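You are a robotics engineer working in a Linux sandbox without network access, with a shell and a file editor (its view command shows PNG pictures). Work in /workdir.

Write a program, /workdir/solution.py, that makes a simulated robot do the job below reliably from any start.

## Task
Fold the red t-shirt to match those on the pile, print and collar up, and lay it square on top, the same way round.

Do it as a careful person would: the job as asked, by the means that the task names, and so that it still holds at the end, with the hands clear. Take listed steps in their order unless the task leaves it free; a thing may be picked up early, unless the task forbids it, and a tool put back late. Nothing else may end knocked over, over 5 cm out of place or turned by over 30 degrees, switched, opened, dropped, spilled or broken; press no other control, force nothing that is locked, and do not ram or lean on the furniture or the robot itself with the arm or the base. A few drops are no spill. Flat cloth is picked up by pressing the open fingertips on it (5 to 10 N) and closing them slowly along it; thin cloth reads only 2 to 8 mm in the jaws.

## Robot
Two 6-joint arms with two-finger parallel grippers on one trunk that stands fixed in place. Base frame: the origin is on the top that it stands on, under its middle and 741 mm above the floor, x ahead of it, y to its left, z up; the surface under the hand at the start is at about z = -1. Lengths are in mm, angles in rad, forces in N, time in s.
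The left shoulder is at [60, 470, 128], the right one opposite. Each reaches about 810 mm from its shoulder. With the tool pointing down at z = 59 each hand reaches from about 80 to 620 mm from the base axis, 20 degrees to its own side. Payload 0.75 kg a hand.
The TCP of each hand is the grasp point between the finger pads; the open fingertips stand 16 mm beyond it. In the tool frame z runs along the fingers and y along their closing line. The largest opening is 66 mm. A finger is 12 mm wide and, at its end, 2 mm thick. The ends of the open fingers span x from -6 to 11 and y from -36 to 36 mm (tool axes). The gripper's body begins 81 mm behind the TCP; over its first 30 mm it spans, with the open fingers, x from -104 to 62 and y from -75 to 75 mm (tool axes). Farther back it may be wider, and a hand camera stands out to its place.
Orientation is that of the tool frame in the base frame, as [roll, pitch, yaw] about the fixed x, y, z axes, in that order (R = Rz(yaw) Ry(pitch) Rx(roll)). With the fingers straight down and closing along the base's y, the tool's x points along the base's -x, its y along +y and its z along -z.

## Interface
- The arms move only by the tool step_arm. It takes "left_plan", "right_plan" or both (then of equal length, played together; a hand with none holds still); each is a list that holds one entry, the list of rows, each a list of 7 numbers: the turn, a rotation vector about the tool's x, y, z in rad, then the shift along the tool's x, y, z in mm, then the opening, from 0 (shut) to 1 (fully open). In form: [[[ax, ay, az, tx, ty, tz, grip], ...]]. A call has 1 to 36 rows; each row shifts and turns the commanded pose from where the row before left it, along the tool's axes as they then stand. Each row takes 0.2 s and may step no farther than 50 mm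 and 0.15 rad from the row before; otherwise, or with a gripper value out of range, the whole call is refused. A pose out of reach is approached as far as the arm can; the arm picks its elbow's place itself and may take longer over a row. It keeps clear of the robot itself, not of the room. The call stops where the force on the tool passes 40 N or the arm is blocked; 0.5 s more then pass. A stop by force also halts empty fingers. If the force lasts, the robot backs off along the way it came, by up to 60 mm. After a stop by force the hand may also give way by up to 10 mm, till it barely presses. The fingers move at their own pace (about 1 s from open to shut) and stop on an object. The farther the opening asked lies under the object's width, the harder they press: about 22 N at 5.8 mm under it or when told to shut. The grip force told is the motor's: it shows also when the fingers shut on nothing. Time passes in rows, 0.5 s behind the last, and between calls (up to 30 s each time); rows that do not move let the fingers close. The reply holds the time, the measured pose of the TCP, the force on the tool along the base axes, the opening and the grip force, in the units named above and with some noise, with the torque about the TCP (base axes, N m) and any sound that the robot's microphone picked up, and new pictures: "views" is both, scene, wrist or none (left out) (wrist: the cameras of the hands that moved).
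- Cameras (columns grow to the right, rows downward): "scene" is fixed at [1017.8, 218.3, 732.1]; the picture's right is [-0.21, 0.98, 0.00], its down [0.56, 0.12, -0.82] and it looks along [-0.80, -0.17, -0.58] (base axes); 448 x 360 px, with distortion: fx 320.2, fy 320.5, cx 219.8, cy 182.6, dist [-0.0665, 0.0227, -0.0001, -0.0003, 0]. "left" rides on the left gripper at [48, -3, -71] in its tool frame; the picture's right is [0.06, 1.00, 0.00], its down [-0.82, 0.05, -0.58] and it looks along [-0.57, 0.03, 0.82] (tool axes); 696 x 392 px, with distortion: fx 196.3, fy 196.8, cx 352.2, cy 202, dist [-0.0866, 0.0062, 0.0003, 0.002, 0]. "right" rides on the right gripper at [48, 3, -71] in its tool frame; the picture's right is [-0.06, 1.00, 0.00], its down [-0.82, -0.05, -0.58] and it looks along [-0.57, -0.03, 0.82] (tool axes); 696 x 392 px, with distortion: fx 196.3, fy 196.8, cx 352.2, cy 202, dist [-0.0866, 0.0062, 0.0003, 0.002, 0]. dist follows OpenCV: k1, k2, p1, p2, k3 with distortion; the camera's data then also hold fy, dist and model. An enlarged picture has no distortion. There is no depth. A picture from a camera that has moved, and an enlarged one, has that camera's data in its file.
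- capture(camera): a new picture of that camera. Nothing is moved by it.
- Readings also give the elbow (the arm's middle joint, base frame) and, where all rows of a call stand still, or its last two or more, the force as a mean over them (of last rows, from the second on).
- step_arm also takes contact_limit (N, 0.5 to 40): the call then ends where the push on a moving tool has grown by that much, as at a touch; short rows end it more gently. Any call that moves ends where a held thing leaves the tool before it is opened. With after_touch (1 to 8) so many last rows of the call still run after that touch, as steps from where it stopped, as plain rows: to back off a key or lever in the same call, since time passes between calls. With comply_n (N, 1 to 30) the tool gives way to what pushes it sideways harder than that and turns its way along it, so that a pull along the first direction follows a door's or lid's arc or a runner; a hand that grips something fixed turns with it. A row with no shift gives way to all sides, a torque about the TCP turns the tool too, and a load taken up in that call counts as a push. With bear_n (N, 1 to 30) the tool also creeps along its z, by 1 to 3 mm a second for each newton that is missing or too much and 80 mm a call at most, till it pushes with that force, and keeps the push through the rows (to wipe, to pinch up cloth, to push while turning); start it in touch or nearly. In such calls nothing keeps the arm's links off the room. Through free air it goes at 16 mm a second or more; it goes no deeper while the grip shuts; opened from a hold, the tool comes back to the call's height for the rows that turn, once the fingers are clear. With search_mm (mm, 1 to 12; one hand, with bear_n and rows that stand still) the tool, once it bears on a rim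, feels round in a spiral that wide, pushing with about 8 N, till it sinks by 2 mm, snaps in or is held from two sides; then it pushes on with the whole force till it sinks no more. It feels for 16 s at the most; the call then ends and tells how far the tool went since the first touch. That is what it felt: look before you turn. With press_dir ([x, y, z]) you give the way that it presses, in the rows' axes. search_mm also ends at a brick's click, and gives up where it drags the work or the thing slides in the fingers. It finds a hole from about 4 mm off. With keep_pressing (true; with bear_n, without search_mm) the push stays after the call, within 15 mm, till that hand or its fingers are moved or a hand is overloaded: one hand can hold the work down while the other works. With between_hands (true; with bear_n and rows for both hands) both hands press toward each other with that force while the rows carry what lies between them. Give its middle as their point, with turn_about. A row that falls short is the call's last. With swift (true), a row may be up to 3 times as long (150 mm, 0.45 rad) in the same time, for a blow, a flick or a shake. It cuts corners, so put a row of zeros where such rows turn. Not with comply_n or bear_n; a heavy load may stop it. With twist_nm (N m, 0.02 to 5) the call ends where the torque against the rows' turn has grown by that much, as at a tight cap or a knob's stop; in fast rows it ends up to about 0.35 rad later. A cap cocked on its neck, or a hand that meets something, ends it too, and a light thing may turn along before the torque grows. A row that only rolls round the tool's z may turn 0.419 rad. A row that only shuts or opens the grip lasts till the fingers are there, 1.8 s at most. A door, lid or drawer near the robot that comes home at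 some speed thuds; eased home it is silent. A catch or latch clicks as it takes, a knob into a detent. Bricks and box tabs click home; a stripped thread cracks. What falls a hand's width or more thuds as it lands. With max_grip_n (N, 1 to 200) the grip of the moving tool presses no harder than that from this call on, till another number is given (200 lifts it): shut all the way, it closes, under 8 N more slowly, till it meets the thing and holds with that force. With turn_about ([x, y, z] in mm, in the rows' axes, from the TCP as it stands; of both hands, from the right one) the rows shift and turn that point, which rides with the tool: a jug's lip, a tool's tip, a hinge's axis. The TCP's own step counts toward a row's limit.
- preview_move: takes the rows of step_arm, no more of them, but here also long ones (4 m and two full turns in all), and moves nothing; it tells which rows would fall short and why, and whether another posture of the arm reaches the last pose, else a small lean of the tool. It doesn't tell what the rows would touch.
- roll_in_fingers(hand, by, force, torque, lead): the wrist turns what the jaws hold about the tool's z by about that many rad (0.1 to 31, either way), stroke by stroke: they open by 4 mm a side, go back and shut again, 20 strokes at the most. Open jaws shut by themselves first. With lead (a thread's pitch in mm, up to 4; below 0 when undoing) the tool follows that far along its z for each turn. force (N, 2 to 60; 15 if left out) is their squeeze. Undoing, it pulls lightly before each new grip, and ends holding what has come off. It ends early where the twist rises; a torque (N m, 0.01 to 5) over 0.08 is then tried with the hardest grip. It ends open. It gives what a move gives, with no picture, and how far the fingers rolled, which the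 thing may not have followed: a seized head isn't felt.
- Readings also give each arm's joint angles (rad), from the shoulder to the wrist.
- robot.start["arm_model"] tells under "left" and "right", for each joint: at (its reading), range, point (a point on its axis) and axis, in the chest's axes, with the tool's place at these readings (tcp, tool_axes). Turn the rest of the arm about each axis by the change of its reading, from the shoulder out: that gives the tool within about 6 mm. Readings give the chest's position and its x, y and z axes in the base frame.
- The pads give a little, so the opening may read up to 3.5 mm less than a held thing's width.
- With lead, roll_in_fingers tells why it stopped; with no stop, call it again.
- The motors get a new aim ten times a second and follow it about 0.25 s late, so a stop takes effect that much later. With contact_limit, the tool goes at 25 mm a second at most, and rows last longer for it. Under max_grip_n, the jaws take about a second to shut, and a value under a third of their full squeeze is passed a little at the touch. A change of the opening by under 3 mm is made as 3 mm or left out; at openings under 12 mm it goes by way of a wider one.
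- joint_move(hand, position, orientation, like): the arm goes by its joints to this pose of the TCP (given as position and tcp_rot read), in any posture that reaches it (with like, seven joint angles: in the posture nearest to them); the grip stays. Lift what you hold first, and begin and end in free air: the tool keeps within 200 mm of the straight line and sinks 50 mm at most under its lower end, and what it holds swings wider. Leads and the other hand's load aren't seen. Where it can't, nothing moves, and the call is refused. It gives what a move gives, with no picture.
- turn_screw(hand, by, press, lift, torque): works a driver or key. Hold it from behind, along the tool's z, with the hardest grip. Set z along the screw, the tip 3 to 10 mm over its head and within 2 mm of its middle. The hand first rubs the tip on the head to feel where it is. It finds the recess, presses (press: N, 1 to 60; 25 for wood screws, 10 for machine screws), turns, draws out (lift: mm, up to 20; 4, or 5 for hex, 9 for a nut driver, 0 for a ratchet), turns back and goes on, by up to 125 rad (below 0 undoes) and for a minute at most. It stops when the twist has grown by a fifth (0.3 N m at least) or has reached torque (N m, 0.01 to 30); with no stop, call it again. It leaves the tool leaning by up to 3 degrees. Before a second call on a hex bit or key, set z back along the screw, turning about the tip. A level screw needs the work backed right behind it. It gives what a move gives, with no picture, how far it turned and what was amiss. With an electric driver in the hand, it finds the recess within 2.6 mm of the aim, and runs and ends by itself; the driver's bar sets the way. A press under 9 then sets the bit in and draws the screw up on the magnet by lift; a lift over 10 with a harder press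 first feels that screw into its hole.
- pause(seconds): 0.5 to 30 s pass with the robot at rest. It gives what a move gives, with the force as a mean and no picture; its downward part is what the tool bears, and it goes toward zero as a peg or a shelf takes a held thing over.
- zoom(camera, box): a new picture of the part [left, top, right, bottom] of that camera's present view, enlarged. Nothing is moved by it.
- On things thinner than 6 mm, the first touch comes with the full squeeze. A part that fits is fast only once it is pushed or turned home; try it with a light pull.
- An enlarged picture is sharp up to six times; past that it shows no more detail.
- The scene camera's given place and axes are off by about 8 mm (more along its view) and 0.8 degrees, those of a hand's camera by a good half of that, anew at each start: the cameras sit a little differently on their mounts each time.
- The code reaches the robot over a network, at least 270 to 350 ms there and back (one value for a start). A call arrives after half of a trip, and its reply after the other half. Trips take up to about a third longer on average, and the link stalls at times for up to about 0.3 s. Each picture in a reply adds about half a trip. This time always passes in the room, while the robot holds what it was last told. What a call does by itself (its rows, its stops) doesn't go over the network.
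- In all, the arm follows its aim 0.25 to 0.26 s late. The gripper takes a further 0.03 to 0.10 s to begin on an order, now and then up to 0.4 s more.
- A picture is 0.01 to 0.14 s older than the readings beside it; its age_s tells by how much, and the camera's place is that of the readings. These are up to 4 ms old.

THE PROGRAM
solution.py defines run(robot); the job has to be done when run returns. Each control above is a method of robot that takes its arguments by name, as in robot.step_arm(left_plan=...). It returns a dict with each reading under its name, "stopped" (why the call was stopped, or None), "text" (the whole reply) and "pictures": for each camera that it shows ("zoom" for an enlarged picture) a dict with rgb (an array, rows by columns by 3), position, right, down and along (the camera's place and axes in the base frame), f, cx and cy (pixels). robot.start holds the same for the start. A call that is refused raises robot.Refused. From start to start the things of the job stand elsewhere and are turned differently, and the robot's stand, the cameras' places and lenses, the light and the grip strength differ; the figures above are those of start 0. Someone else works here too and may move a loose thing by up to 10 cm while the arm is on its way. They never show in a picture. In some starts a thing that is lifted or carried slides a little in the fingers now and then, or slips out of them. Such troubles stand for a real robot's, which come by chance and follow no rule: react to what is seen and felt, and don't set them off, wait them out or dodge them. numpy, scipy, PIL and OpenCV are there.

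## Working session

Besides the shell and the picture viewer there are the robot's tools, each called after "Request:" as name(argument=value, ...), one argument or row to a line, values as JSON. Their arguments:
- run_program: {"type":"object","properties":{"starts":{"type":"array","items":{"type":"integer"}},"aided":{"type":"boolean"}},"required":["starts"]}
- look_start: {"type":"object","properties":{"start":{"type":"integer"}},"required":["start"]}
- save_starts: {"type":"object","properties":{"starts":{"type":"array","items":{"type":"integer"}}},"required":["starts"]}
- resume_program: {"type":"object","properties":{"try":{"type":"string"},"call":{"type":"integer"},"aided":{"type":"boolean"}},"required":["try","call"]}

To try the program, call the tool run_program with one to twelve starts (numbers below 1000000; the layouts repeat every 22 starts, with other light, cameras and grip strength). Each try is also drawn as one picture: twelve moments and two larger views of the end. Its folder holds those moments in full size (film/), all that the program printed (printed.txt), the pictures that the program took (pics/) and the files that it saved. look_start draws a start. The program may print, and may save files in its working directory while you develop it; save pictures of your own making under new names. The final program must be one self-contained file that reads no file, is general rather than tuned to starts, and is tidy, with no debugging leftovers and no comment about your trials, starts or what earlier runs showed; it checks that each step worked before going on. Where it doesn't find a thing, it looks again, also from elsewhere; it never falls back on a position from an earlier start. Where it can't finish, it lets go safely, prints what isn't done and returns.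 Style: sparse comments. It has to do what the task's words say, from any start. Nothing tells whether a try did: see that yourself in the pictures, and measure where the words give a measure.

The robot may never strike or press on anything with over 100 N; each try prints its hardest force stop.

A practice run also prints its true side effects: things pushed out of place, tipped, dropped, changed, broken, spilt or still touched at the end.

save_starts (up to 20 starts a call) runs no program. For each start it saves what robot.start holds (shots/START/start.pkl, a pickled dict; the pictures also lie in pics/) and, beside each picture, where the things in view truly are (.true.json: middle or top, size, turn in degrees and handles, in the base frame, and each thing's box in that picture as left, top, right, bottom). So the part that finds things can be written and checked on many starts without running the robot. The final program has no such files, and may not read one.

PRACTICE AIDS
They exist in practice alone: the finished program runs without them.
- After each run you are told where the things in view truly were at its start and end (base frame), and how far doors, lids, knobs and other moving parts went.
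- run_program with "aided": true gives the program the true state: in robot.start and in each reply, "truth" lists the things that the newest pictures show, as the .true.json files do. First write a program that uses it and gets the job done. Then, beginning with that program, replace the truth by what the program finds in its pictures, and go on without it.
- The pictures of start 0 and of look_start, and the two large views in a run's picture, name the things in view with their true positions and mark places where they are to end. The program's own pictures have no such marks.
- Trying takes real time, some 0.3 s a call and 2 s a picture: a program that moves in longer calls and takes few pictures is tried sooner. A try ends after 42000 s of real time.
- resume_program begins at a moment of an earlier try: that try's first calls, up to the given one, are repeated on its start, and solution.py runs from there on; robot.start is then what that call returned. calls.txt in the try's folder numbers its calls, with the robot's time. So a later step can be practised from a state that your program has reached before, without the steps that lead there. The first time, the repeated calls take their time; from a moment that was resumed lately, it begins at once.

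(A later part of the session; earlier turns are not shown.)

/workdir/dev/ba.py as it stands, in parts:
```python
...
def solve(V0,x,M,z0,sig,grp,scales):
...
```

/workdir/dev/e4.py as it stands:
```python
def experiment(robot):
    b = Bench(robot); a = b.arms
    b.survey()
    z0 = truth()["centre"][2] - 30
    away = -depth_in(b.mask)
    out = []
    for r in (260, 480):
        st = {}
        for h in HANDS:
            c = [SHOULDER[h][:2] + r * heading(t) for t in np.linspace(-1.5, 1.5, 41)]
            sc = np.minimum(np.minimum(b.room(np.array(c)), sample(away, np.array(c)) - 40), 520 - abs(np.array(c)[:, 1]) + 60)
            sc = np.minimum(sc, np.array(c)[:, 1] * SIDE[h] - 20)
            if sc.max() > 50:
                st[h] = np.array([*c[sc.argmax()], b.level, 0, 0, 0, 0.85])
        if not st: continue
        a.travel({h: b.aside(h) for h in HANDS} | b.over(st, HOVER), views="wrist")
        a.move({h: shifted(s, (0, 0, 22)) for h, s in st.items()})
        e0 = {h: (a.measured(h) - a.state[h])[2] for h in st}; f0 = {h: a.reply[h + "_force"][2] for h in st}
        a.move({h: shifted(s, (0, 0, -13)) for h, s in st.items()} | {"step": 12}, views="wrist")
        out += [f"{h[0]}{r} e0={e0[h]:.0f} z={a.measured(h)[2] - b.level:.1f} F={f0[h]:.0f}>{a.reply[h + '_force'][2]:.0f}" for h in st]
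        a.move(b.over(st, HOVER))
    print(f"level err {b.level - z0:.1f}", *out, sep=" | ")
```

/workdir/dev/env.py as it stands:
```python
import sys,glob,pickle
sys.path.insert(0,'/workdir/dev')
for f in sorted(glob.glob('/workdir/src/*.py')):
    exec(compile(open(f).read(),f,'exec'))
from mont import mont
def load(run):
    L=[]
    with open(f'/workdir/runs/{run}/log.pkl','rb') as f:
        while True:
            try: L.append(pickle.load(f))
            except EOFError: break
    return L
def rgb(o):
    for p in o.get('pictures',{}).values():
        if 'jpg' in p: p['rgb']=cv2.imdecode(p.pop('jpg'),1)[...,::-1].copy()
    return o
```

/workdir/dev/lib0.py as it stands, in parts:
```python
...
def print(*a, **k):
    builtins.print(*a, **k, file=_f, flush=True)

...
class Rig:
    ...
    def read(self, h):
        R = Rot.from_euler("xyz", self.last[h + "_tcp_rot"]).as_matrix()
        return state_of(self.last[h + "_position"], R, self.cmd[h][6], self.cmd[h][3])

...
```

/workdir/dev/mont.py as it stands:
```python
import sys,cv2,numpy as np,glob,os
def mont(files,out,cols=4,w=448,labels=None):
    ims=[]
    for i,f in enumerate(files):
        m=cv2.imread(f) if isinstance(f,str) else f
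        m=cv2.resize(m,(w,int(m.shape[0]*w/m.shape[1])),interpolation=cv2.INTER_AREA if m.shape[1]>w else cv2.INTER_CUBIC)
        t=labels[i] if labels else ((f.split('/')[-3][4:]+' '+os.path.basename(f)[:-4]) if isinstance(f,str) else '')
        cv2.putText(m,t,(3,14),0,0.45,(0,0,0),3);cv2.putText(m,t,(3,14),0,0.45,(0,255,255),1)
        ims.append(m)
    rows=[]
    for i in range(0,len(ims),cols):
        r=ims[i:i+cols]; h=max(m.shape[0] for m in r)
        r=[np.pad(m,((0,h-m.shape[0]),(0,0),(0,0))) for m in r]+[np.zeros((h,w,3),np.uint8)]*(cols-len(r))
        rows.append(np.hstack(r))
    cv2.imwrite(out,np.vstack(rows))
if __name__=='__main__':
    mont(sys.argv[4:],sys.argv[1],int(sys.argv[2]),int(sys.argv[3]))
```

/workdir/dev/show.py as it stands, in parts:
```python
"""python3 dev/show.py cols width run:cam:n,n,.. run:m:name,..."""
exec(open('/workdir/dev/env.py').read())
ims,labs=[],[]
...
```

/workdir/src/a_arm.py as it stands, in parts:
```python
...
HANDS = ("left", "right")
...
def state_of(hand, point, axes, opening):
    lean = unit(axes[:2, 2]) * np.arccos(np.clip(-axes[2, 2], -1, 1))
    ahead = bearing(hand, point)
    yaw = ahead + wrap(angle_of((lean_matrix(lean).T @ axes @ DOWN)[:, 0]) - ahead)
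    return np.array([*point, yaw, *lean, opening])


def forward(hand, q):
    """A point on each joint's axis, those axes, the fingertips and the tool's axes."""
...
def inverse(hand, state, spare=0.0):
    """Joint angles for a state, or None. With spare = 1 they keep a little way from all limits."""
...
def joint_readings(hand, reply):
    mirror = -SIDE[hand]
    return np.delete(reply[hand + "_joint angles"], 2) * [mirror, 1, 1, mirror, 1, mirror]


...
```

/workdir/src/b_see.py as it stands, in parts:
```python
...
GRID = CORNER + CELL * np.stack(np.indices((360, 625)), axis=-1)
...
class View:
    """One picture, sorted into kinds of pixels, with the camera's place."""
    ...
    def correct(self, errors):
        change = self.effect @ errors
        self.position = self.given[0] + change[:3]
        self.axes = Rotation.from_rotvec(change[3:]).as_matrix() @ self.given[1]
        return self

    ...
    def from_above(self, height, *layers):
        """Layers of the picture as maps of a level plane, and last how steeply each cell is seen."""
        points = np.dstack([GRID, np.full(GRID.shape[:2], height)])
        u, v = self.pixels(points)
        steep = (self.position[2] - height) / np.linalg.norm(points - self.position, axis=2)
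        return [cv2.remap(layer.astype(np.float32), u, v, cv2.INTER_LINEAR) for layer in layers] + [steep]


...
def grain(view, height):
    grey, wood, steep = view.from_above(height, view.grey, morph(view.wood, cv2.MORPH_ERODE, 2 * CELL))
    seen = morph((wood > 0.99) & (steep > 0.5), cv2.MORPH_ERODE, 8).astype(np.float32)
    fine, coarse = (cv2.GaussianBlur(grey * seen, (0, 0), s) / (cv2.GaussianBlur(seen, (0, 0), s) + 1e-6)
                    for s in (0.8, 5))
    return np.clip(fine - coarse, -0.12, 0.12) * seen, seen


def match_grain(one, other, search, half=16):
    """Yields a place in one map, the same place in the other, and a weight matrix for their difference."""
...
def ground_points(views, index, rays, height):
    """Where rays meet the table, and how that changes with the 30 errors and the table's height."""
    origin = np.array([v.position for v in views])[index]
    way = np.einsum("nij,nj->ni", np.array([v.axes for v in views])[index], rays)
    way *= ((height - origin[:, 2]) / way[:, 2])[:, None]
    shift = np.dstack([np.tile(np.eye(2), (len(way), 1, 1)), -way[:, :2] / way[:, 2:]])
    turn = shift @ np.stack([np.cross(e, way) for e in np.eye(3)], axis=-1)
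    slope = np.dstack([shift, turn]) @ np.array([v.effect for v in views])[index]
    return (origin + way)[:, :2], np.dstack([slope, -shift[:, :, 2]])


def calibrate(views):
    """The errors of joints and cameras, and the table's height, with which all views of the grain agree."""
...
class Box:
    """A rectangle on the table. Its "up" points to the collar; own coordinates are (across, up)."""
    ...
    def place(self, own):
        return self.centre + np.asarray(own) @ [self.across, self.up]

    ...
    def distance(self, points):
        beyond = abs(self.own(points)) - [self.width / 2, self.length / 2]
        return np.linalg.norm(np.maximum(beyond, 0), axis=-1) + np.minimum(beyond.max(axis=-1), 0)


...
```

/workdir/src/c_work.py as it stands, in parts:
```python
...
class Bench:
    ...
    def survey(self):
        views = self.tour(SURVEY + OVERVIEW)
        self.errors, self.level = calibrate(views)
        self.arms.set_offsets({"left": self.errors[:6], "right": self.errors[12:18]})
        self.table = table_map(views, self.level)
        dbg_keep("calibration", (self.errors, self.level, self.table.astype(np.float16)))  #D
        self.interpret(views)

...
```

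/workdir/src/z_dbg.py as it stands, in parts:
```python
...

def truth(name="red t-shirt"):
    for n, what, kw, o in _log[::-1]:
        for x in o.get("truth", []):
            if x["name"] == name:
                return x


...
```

View /workdir/pics/a.png

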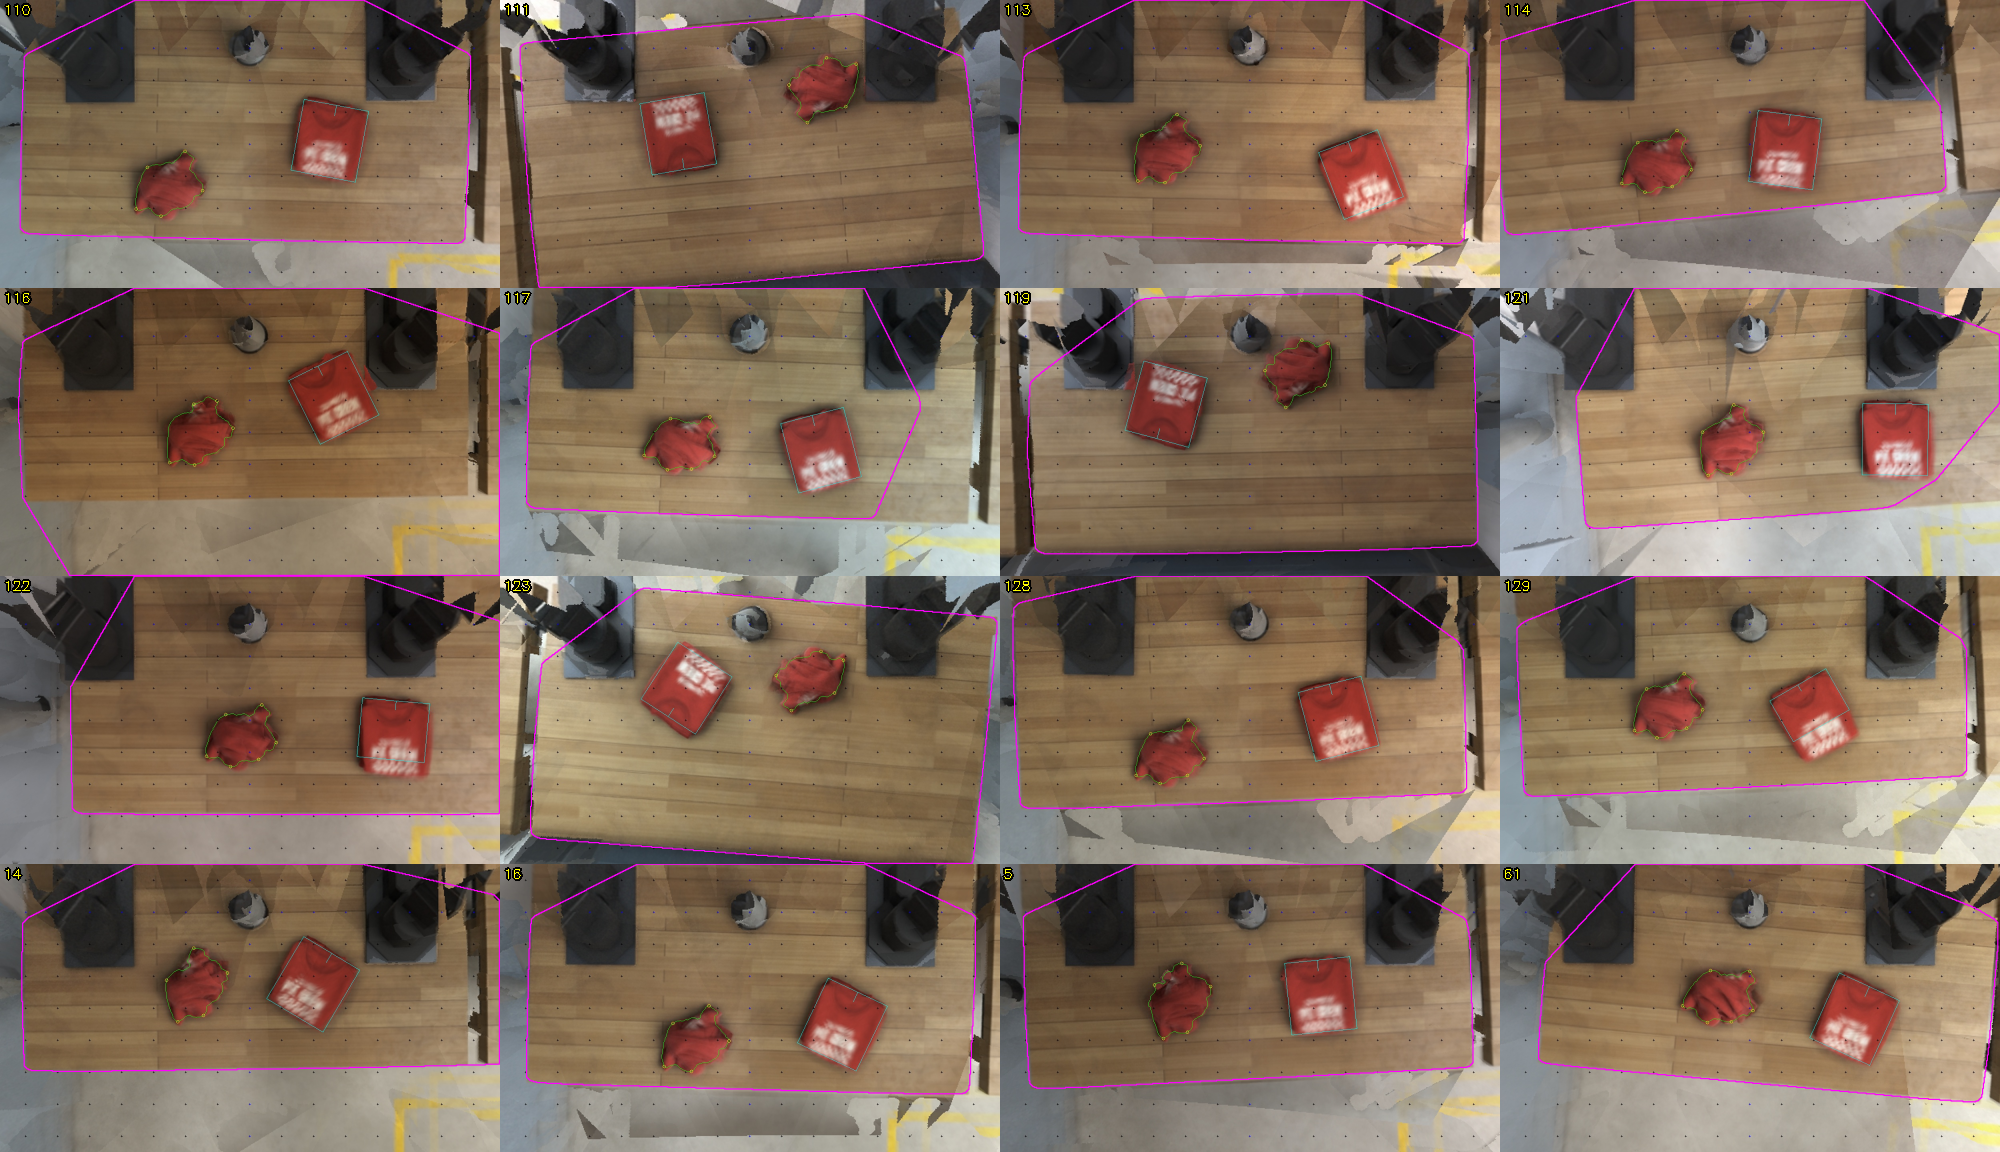

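```bash
cd /workdir; cat > dev/t4.py <<'E'
exec(open('/workdir/dev/env.py').read())
for run_ in ('008_start123','007_start61','008_start128','008_start121','008_start111','008_start110'):
    L=load(run_); z0=[t for l in L for t in l[3].get('truth',[]) if t['name']=='red t-shirt'][0]['centre'][2]-30
    V=[]
    prev={}
    for n,what,kw,o in L:
        if 1<=n<=11 and o:
            for c in rgb(o)['pictures']:
                v=View(c,o); V.append(v)
                if c in HANDS: v.q=joint_readings(c,o); v.dq=np.tanh((v.q-prev.get(c,v.q))/0.02); prev[c]=v.q
    err,z=calibrate(V) if 0 else [l[2] for l in L if l[1]=='calibration'][0][:2]
    for v in V: v.correct(err)
    maps=[grain(v,z) for v in V]
    found=[(a,b,(np.r_[p,z]-V[a].position)@V[a].axes,(np.r_[q,z]-V[b].position)@V[b].axes,w) for a,b in itertools.combinations(range(len(V)),2) for p,q,w in match_grain(maps[a],maps[b],7)]
    a,b,ra,rb,W=(np.array(c) for c in zip(*found))
    (p,dp),(q,dq)=ground_points(V,a,ra,z),ground_points(V,b,rb,z)
    cams=np.array([('left','right','scene').index(v.camera) for v in V])
    def lens(fun):
        cols=[]
        for c in range(3):
            d=[]
            for idx,r,base in ((a,ra,p),(b,rb,q)):
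                n=r/r[:,2:]; m=n.copy(); m[:,:2]+=1e-4*fun(n[:,:2])*(cams[idx]==c)[:,None]
                d.append((ground_points(V,idx,m,z)[0]-base)/1e-4)
            cols.append(d[0]-d[1])
        return cols
    def joint(fun):
        cols=[]
        for c in range(2):
            F=np.array([fun(v) if v.camera==HANDS[c] else np.zeros(6) for v in V])
            for j in range(6): cols.append(dp[:,:,12*c+j]*F[a,j][:,None]-dq[:,:,12*c+j]*F[b,j][:,None])
        return cols
    def grav(v):
        P,A,tip,R=forward(v.camera,v.q); ms=[((P[1]+P[2])/2,.8,1),((P[2]+P[3])/2,.8,2),((P[3]+tip)/2,1,5)]
        return np.array([sum(m*np.cross(c-P[j],[0,0,-1e-3])@A[j] for c,m,k in ms if j<=k) for j in range(6)])
    r2=lambda n:(n**2).sum(1,keepdims=True)
    G={'none':[], 'f':lens(lambda n:n), 'f,k1':lens(lambda n:n)+lens(lambda n:n*r2(n)), 'c':lens(lambda n:n*0+[1,0])+lens(lambda n:n*0+[0,1]),
       'grav':joint(grav),'scale':joint(lambda v:v.q),'lash':joint(lambda v:v.dq)}
    G['f,c']=G['f']+G['c']; G['f,k1,c']=G['f,k1']+G['c']; G['lens+grav']=G['f,k1,c']+G['grav']; G['lens+lash']=G['f,k1,c']+G['lash']
    print(run_,'true',z0)
    for name,cols in G.items():
        J=np.dstack([dp-dq]+cols); sp=np.array(([0.02]*3+[0.035]*3+[3.5]*3+[0.006]*3)*2+[8]*3+[0.012]*3+[4.0]+[0.03]*len(cols))
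        x0=np.r_[err,z+4,np.zeros(len(cols))]; d=np.zeros(len(sp))
        for tol in (3,2,1,1,.7,.7):
            res=p-q+J@d; miss=np.einsum('nij,nj->ni',W,res); tr=.15/np.sqrt(1+(miss**2).sum(1)/tol**2)
            S=(W@J*tr[:,None,None]).reshape(-1,len(sp)); d-=np.linalg.solve(S.T@S+np.diag(sp**-2),S.T@(miss*tr[:,None]).ravel()+(x0+d)/sp**2)
        print(f'  {name:10s}',np.percentile(np.linalg.norm(p-q+J@d,axis=1),[25,50]).round(2),'z',round(z+d[30],1),(d[31:]*100).round(1) if name=='f,k1,c' else '')
E
python3 dev/t4.py
```

```text
008_start123 true -7.0
  none       [2.8 4.7] z -1.4 
  f          [2.53 4.26] z -0.3 
  f,k1       [2.47 4.21] z -0.4 
  c          [2.73 4.6 ] z -1.5 
  grav       [2.53 4.39] z -3.7 
  scale      [2.42 4.31] z -3.0 
  lash       [1.94 3.5 ] z -4.1 
  f,c        [2.49 4.13] z -0.9 
  f,k1,c     [2.43 4.13] z -0.9 [ 2.1  2.   2.1  0.2  0.1  0.5  1.1  0.   1.1  0.8  0.7 -0.3]
  lens+grav  [2.36 4.12] z -2.8 
  lens+lash  [1.64 2.89] z -3.7 
007_start61 true -7.0
  none       [2.47 4.07] z -2.8 
  f          [2.33 3.95] z -2.5 
  f,k1       [2.33 3.96] z -2.4 
  c          [2.26 4.12] z -2.8 
  grav       [2.42 4.04] z -3.3 
  scale      [2.04 3.89] z -2.4 
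  lash       [1.56 2.69] z -7.4 
  f,c        [2.21 3.92] z -2.4 
  f,k1,c     [2.21 3.91] z -2.6 [ 0.6  0.7  0.7 -0.2  0.   0.2  0.5  0.7  0.3  0.7  0.7 -0.2]
  lens+grav  [2.22 3.87] z -3.2 
  lens+lash  [1.46 2.53] z -7.6 
008_start128 true -7.0
  none       [1.53 2.6 ] z -4.3 
  f          [1.55 2.63] z -4.4 
  f,k1       [1.56 2.66] z -4.7 
  c          [1.55 2.58] z -5.0 
  grav       [1.49 2.46] z -5.6 
  scale      [1.36 2.3 ] z -5.1 
  lash       [1.06 1.82] z -8.8 
  f,c        [1.58 2.59] z -5.2 
  f,k1,c     [1.57 2.59] z -5.2 [ 1.2  1.3 -0.4  0.1  0.2 -0.6  0.8  0.4 -0.7  0.8  0.8  0.8]
  lens+grav  [1.5  2.49] z -6.3 
  lens+lash  [0.97 1.78] z -9.2 
008_start121 true -7.0
  none       [1.26 2.19] z -4.9 
  f          [1.18 2.06] z -5.0 
  f,k1       [1.16 2.04] z -5.0 
  c          [1.18 2.06] z -5.6 
  grav       [1.22 2.11] z -5.9 
  scale      [1.13 2.  ] z -5.4 
  lash       [0.86 1.46] z -8.4 
  f,c        [1.13 1.98] z -5.8 
  f,k1,c     [1.11 1.97] z -6.0 [ 0.6  0.8  0.9 -0.  -0.1  0.   0.3  0.5  0.5  0.6  1.3 -0.3]
  lens+grav  [1.1  1.95] z -6.3 
  lens+lash  [0.74 1.28] z -8.4 
008_start111 true -9.0
  none       [0.88 1.69] z -5.4 
  f          [0.87 1.7 ] z -5.4 
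  f,k1       [0.87 1.7 ] z -5.5 
  c          [0.88 1.64] z -5.3 
  grav       [0.88 1.7 ] z -5.6 
  scale      [0.87 1.71] z -5.7 
  lash       [0.76 1.36] z -6.7 
  f,c        [0.89 1.63] z -5.3 
  f,k1,c     [0.88 1.63] z -5.3 [ 0.3 -0.2 -0.3  0.  -0.1 -0.1  0.4  0.4  0.6  0.6  0.5  0.6]
  lens+grav  [0.88 1.63] z -5.7 
  lens+lash  [0.7 1.3] z -6.9 
008_start110 true -4.0
  none       [0.67 1.18] z -3.3 
  f          [0.66 1.18] z -3.3 
  f,k1       [0.67 1.21] z -3.2 
  c          [0.65 1.16] z -3.7 
  grav       [0.66 1.15] z -2.8 
  scale      [0.65 1.13] z -2.8 
  lash       [0.55 1.03] z -4.1 
  f,c        [0.65 1.16] z -3.6 
  f,k1,c     [0.66 1.17] z -3.6 [-0.3 -0.   0.4 -0.1 -0.   0.1  0.3  0.1  0.9  0.2  0.2  0. ]
  lens+grav  [0.64 1.14] z -3.0 
  lens+lash  [0.54 1.03] z -4.2 
```

```bash
cd /workdir; python3 - <<'E'
s=open('dev/t4.py').read()
s=s.replace('''    prev={}
''','''    prev={}
    o0=L[0][3]; cmd={h:(np.array(o0[h+'_position'],float),Rotation.from_euler('xyz',o0[h+'_tcp_rot']).as_matrix()) for h in HANDS}
    qc={h:joint_readings(h,o0) for h in HANDS}; prev=dict(qc); play={h:np.zeros(6) for h in HANDS}
''')
s=s.replace('''            for c in rgb(o)['pictures']:
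''','''            for h in HANDS:
                p_,R=cmd[h]
                for r in kw[h+'_plan'][0]:
                    p_=p_+R@r[3:6]; R=R@Rotation.from_rotvec(r[:3]).as_matrix(); qq=inverse(h,state_of(h,p_+16*R[:,2],R,0))
                    play[h]=np.clip(play[h]+(qq-qc[h])/0.02,-1,1); qc[h]=qq
                cmd[h]=p_,R
            for c in rgb(o)['pictures']:
''')
s=s.replace("prev[c]=v.q","prev[c]=v.q; v.play=play[c].copy(); v.lag=qc[c]-v.q")
a=s.index("    G={"); b=s.index("    print(run_,'true'")
s=s[:a]+'''    G={'none':[],'lash':joint(lambda v:v.dq),'play':joint(lambda v:v.play),'lag':joint(lambda v:np.tanh(v.lag/.003)),'gsign':joint(lambda v:np.tanh(grav(v)/.004))}
    G['play+g']=G['play']+G['gsign']; G['play+g+grav']=G['play+g']+joint(grav); G['lag+g']=G['lag']+G['gsign']
'''+s[b:]
s=s.replace("((P[3]+tip)/2,1,5)","((P[3]+tip)/2-10*R[:,0],1,5)").replace("if name=='f,k1,c'","if name=='play+g'")
open('dev/t4.py','w').write(s)
E
python3 dev/t4.py
```

```text
008_start123 true -7.0
  none       [2.8 4.7] z -1.4 
  lash       [2.18 3.96] z -3.4 
  play       [2.36 4.  ] z -4.0 
  lag        [2.37 4.12] z -4.7 
  gsign      [2.19 3.81] z 5.5 
  play+g     [1.67 3.  ] z 4.0 [-0.2  0.  -0.2  0.2 -0.5 -0.5 -0.1  0.  -0.2  0.1 -0.5 -0.4  0.   0.7 -2.2 -0.3 -0.8 -1.4  0.  -1.4  0.4 -1.  -0.6 -1.3]
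  play+g+grav [1.53 2.82] z 2.0 
  lag+g      [1.97 3.34] z 1.8 
007_start61 true -7.0
  none       [2.47 4.07] z -2.8 
  lash       [1.59 2.78] z -4.8 
  play       [1.76 2.96] z -4.9 
  lag        [1.78 3.15] z -3.7 
  gsign      [2.35 3.85] z 1.3 
  play+g     [1.58 2.79] z -0.9 [-0.2 -0.  -0.3 -0.  -0.3 -0.3 -0.3 -0.  -0.3  0.1 -0.3 -0.2  0.  -1.2  0.8 -0.4 -0.4 -1.6  0.  -0.2  1.  -0.8 -0.5 -0.3]
  play+g+grav [1.56 2.68] z -2.0 
  lag+g      [1.51 2.66] z 0.0 
008_start128 true -7.0
  none       [1.53 2.6 ] z -4.3 
  lash       [1.03 1.82] z -7.0 
  play       [1.03 1.82] z -8.1 
  lag        [1.03 1.83] z -7.7 
  gsign      [1.48 2.51] z -3.4 
  play+g     [0.99 1.75] z -6.2 [-0.   0.  -0.2 -0.4 -0.2 -0.1 -0.1  0.2 -0.1 -3.7 -0.2 -0.2  0.   0.3 -0.3 -0.1 -0.1 -0.4  0.  -0.5 -0.4 -0.  -0.1 -0.6]
  play+g+grav [0.95 1.68] z -7.3 
  lag+g      [0.95 1.71] z -6.2 
008_start121 true -7.0
  none       [1.26 2.19] z -4.9 
  lash       [0.88 1.57] z -6.3 
  play       [0.94 1.65] z -7.3 
  lag        [0.92 1.62] z -6.7 
  gsign      [1.24 2.2 ] z -3.4 
  play+g     [0.87 1.61] z -5.5 [-0.2  0.  -0.1 -0.5 -0.2  0.1 -0.1  0.2 -0.1 -1.1 -0.2 -0.   0.   0.1 -1.  -0.1 -0.2  0.   0.   0.3 -1.7  0.  -0.3  0. ]
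  play+g+grav [0.87 1.59] z -6.0 
  lag+g      [0.91 1.62] z -6.4 
008_start111 true -9.0
  none       [0.88 1.69] z -5.4 
  lash       [0.77 1.38] z -6.2 
  play       [0.76 1.38] z -5.9 
  lag        [0.79 1.46] z -6.5 
  gsign      [0.89 1.68] z -4.0 
  play+g     [0.75 1.39] z -5.6 [-0.1  0.1 -0.  -0.5 -0.  -0.1 -0.1 -0.1 -0.1  0.2  0.  -0.   0.  -0.8 -0.3  0.1 -0.1 -0.   0.  -0.9  1.4 -0.2 -0.   0.1]
  play+g+grav [0.76 1.4 ] z -5.8 
  lag+g      [0.78 1.48] z -6.3 
008_start110 true -4.0
  none       [0.67 1.18] z -3.3 
  lash       [0.56 1.07] z -3.6 
  play       [0.57 1.1 ] z -3.2 
  lag        [0.62 1.14] z -3.5 
  gsign      [0.66 1.17] z -2.2 
  play+g     [0.59 1.08] z -2.9 [-0.1 -0.1 -0.1  0.1  0.1 -0.1 -0.   0.1 -0.   0.1  0.  -0.   0.  -0.2  1.6 -0.2  0.  -0.   0.  -0.3 -0.  -0.1 -0.  -0.1]
  play+g+grav [0.59 1.09] z -2.9 
  lag+g      [0.62 1.11] z -3.0 
```

```bash
cd /workdir; cat > dev/t2.py <<'E'
exec(open('/workdir/dev/env.py').read())
for s in (129,122,116,117,121,123):
    L=load(f'008_start{s}'); err,lev,tab=[l[2] for l in L if l[1]=='calibration'][0]
    P=max([t for l in L for t in l[3].get('truth',[]) if 'folded' in t['name']],key=lambda t:t['centre'][2]); box=Box(P['centre'][:2],np.radians(P['yaw']+90),150,90); box.centre=box.place([0,-55])
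    S={}
    for n,what,kw,o in L:
        if 1<=n<=11 and o:
            for c in rgb(o)['pictures']:
                v=View(c,o).correct(err); lg=np.log(cv2.GaussianBlur(v.data['rgb'].astype(np.float32),(0,0),.8)+8)
                m,cl,st=v.from_above(lev,lg,v.clear); m2,cl2,_=v.from_above(lev+38,lg,v.clear); ok=(cl>.99)&(st>.45); ok2=(cl2>.99)&(box.distance(GRID)<0)
                rn=lambda m:m[...,0]-m[...,1]-.6*(m[...,1]-m[...,2])
                for k,x in (('wood',m[ok&(rn(m)<.2)&(GRID[...,0]>180)&(GRID[...,0]<450)&(abs(GRID[...,1])<500)&(box.distance(GRID)>80)]),('floor',m[ok&(GRID[...,0]>650)]),('ink',m2[ok2&(rn(m2)<.2)]),('cloth',m2[ok2&(rn(m2)>.6)])):
                    S.setdefault((c,k),[]).append(x)
    for c in ('left','right'):
        out=[]
        for k in ('wood','floor','ink','cloth'):
            x=np.concatenate(S[c,k])
            if len(x): out.append(f"{k} gb{np.percentile(x[:,1]-x[:,2],[3,50,97]).round(2)} rb{np.percentile(x[:,0]-x[:,2],[3,50,97]).round(2)}" if k!='cloth' else f"cloth gb {np.median(x[:,1]-x[:,2]):.2f}")
            if len(x) and k!='floor': out.append(f"G{np.exp(np.median(x[:,1])):.0f} B{np.exp(np.median(x[:,2])):.0f}|")
        print(s,c[0],*out)
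E
python3 dev/t2.py | sed 's/0\././g'
```

```text
129 l wood gb[.19 .34 .4 ] rb[.32 .54 .63] G140 B98| floor gb[-.01  .08  .41] rb[-.08  .1   .45] ink gb[.04 .07 .09] rb[.06 .19 .33] G216 B201| cloth gb .15 G75 B65|
129 r wood gb[.14 .28 .35] rb[.22 .43 .54] G143 B108| floor gb[-.05  .05  .07] rb[-.15  .04  .06] ink gb[.02 .04 .06] rb[.02 .14 .27] G214 B206| cloth gb .09 G87 B80|
122 l wood gb[.25 .33 .37] rb[.47 .6  .65] G100 B71| floor gb[-.03  .07  .5 ] rb[-.05  .14  .63] ink gb[.05 .07 .08] rb[.12 .24 .31] G180 B168| cloth gb .13 G66 B58|
122 r wood gb[.16 .32 .36] rb[.33 .57 .64] G107 B77| floor gb[-.03  .07  .38] rb[-.04  .15  .49] ink gb[.05 .06 .08] rb[.16 .25 .31] G175 B165| cloth gb .09 G76 B69|
116 l wood gb[.33 .43 .47] rb[.54 .73 .8 ] G97 B62| floor gb[.09 .19 .47] rb[.11 .3  .63] ink gb[.17 .18 .2 ] rb[.28 .4  .51] G159 B133| cloth gb .26 G55 B43|
116 r wood gb[.27 .4  .45] rb[.48 .69 .77] G106 B70| floor gb[.08 .18 .21] rb[.1  .29 .34] ink gb[.15 .17 .19] rb[.28 .41 .48] G166 B140| cloth gb .21 G69 B57|
117 l wood gb[.14 .25 .3 ] rb[.18 .36 .44] G130 B99| floor gb[-.09  .01  .72] rb[-.26 -.06  .75] ink gb[-.    .01  .02] rb[-.03  .08  .22] G204 B202| cloth gb .07 G73 B68|
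117 r wood gb[.14 .28 .35] rb[.24 .43 .55] G137 B103| floor gb[-.05  .04  .31] rb[-.14  .04  .35] ink gb[.02 .04 .05] rb[.04 .15 .27] G219 B211| cloth gb .08 G90 B83|
121 l wood gb[.17 .27 .32] rb[.3  .43 .51] G132 B101| floor gb[-.1  .   .1] rb[-.2  -.02  .09] ink gb[-.01 -.    .01] rb[-.02  .07  .2 ] G219 B220| cloth gb .06 G84 B79|
121 r wood gb[.11 .26 .33] rb[.23 .44 .56] G160 B124| floor gb[-.07  .02  .05] rb[-.13  .04  .08] ink gb[.01 .02 .03] rb[.02 .13 .23] G228 B223| cloth gb .05 G105 B100|
123 l wood gb[.21 .31 .37] rb[.33 .48 .58] G127 B92| floor gb[.02 .32 .36] rb[-.01  .49  .53] ink gb[.04 .06 .07] rb[.08 .19 .3 ] G200 B188| cloth gb .10 G79 B72|
123 r wood gb[.19 .29 .33] rb[.27 .41 .5 ] G141 B105| floor gb[.25 .29 .32] rb[.38 .42 .45] ink gb[.01 .03 .05] rb[.   .12 .26] G210 B203| cloth gb .10 G74 B67|
```

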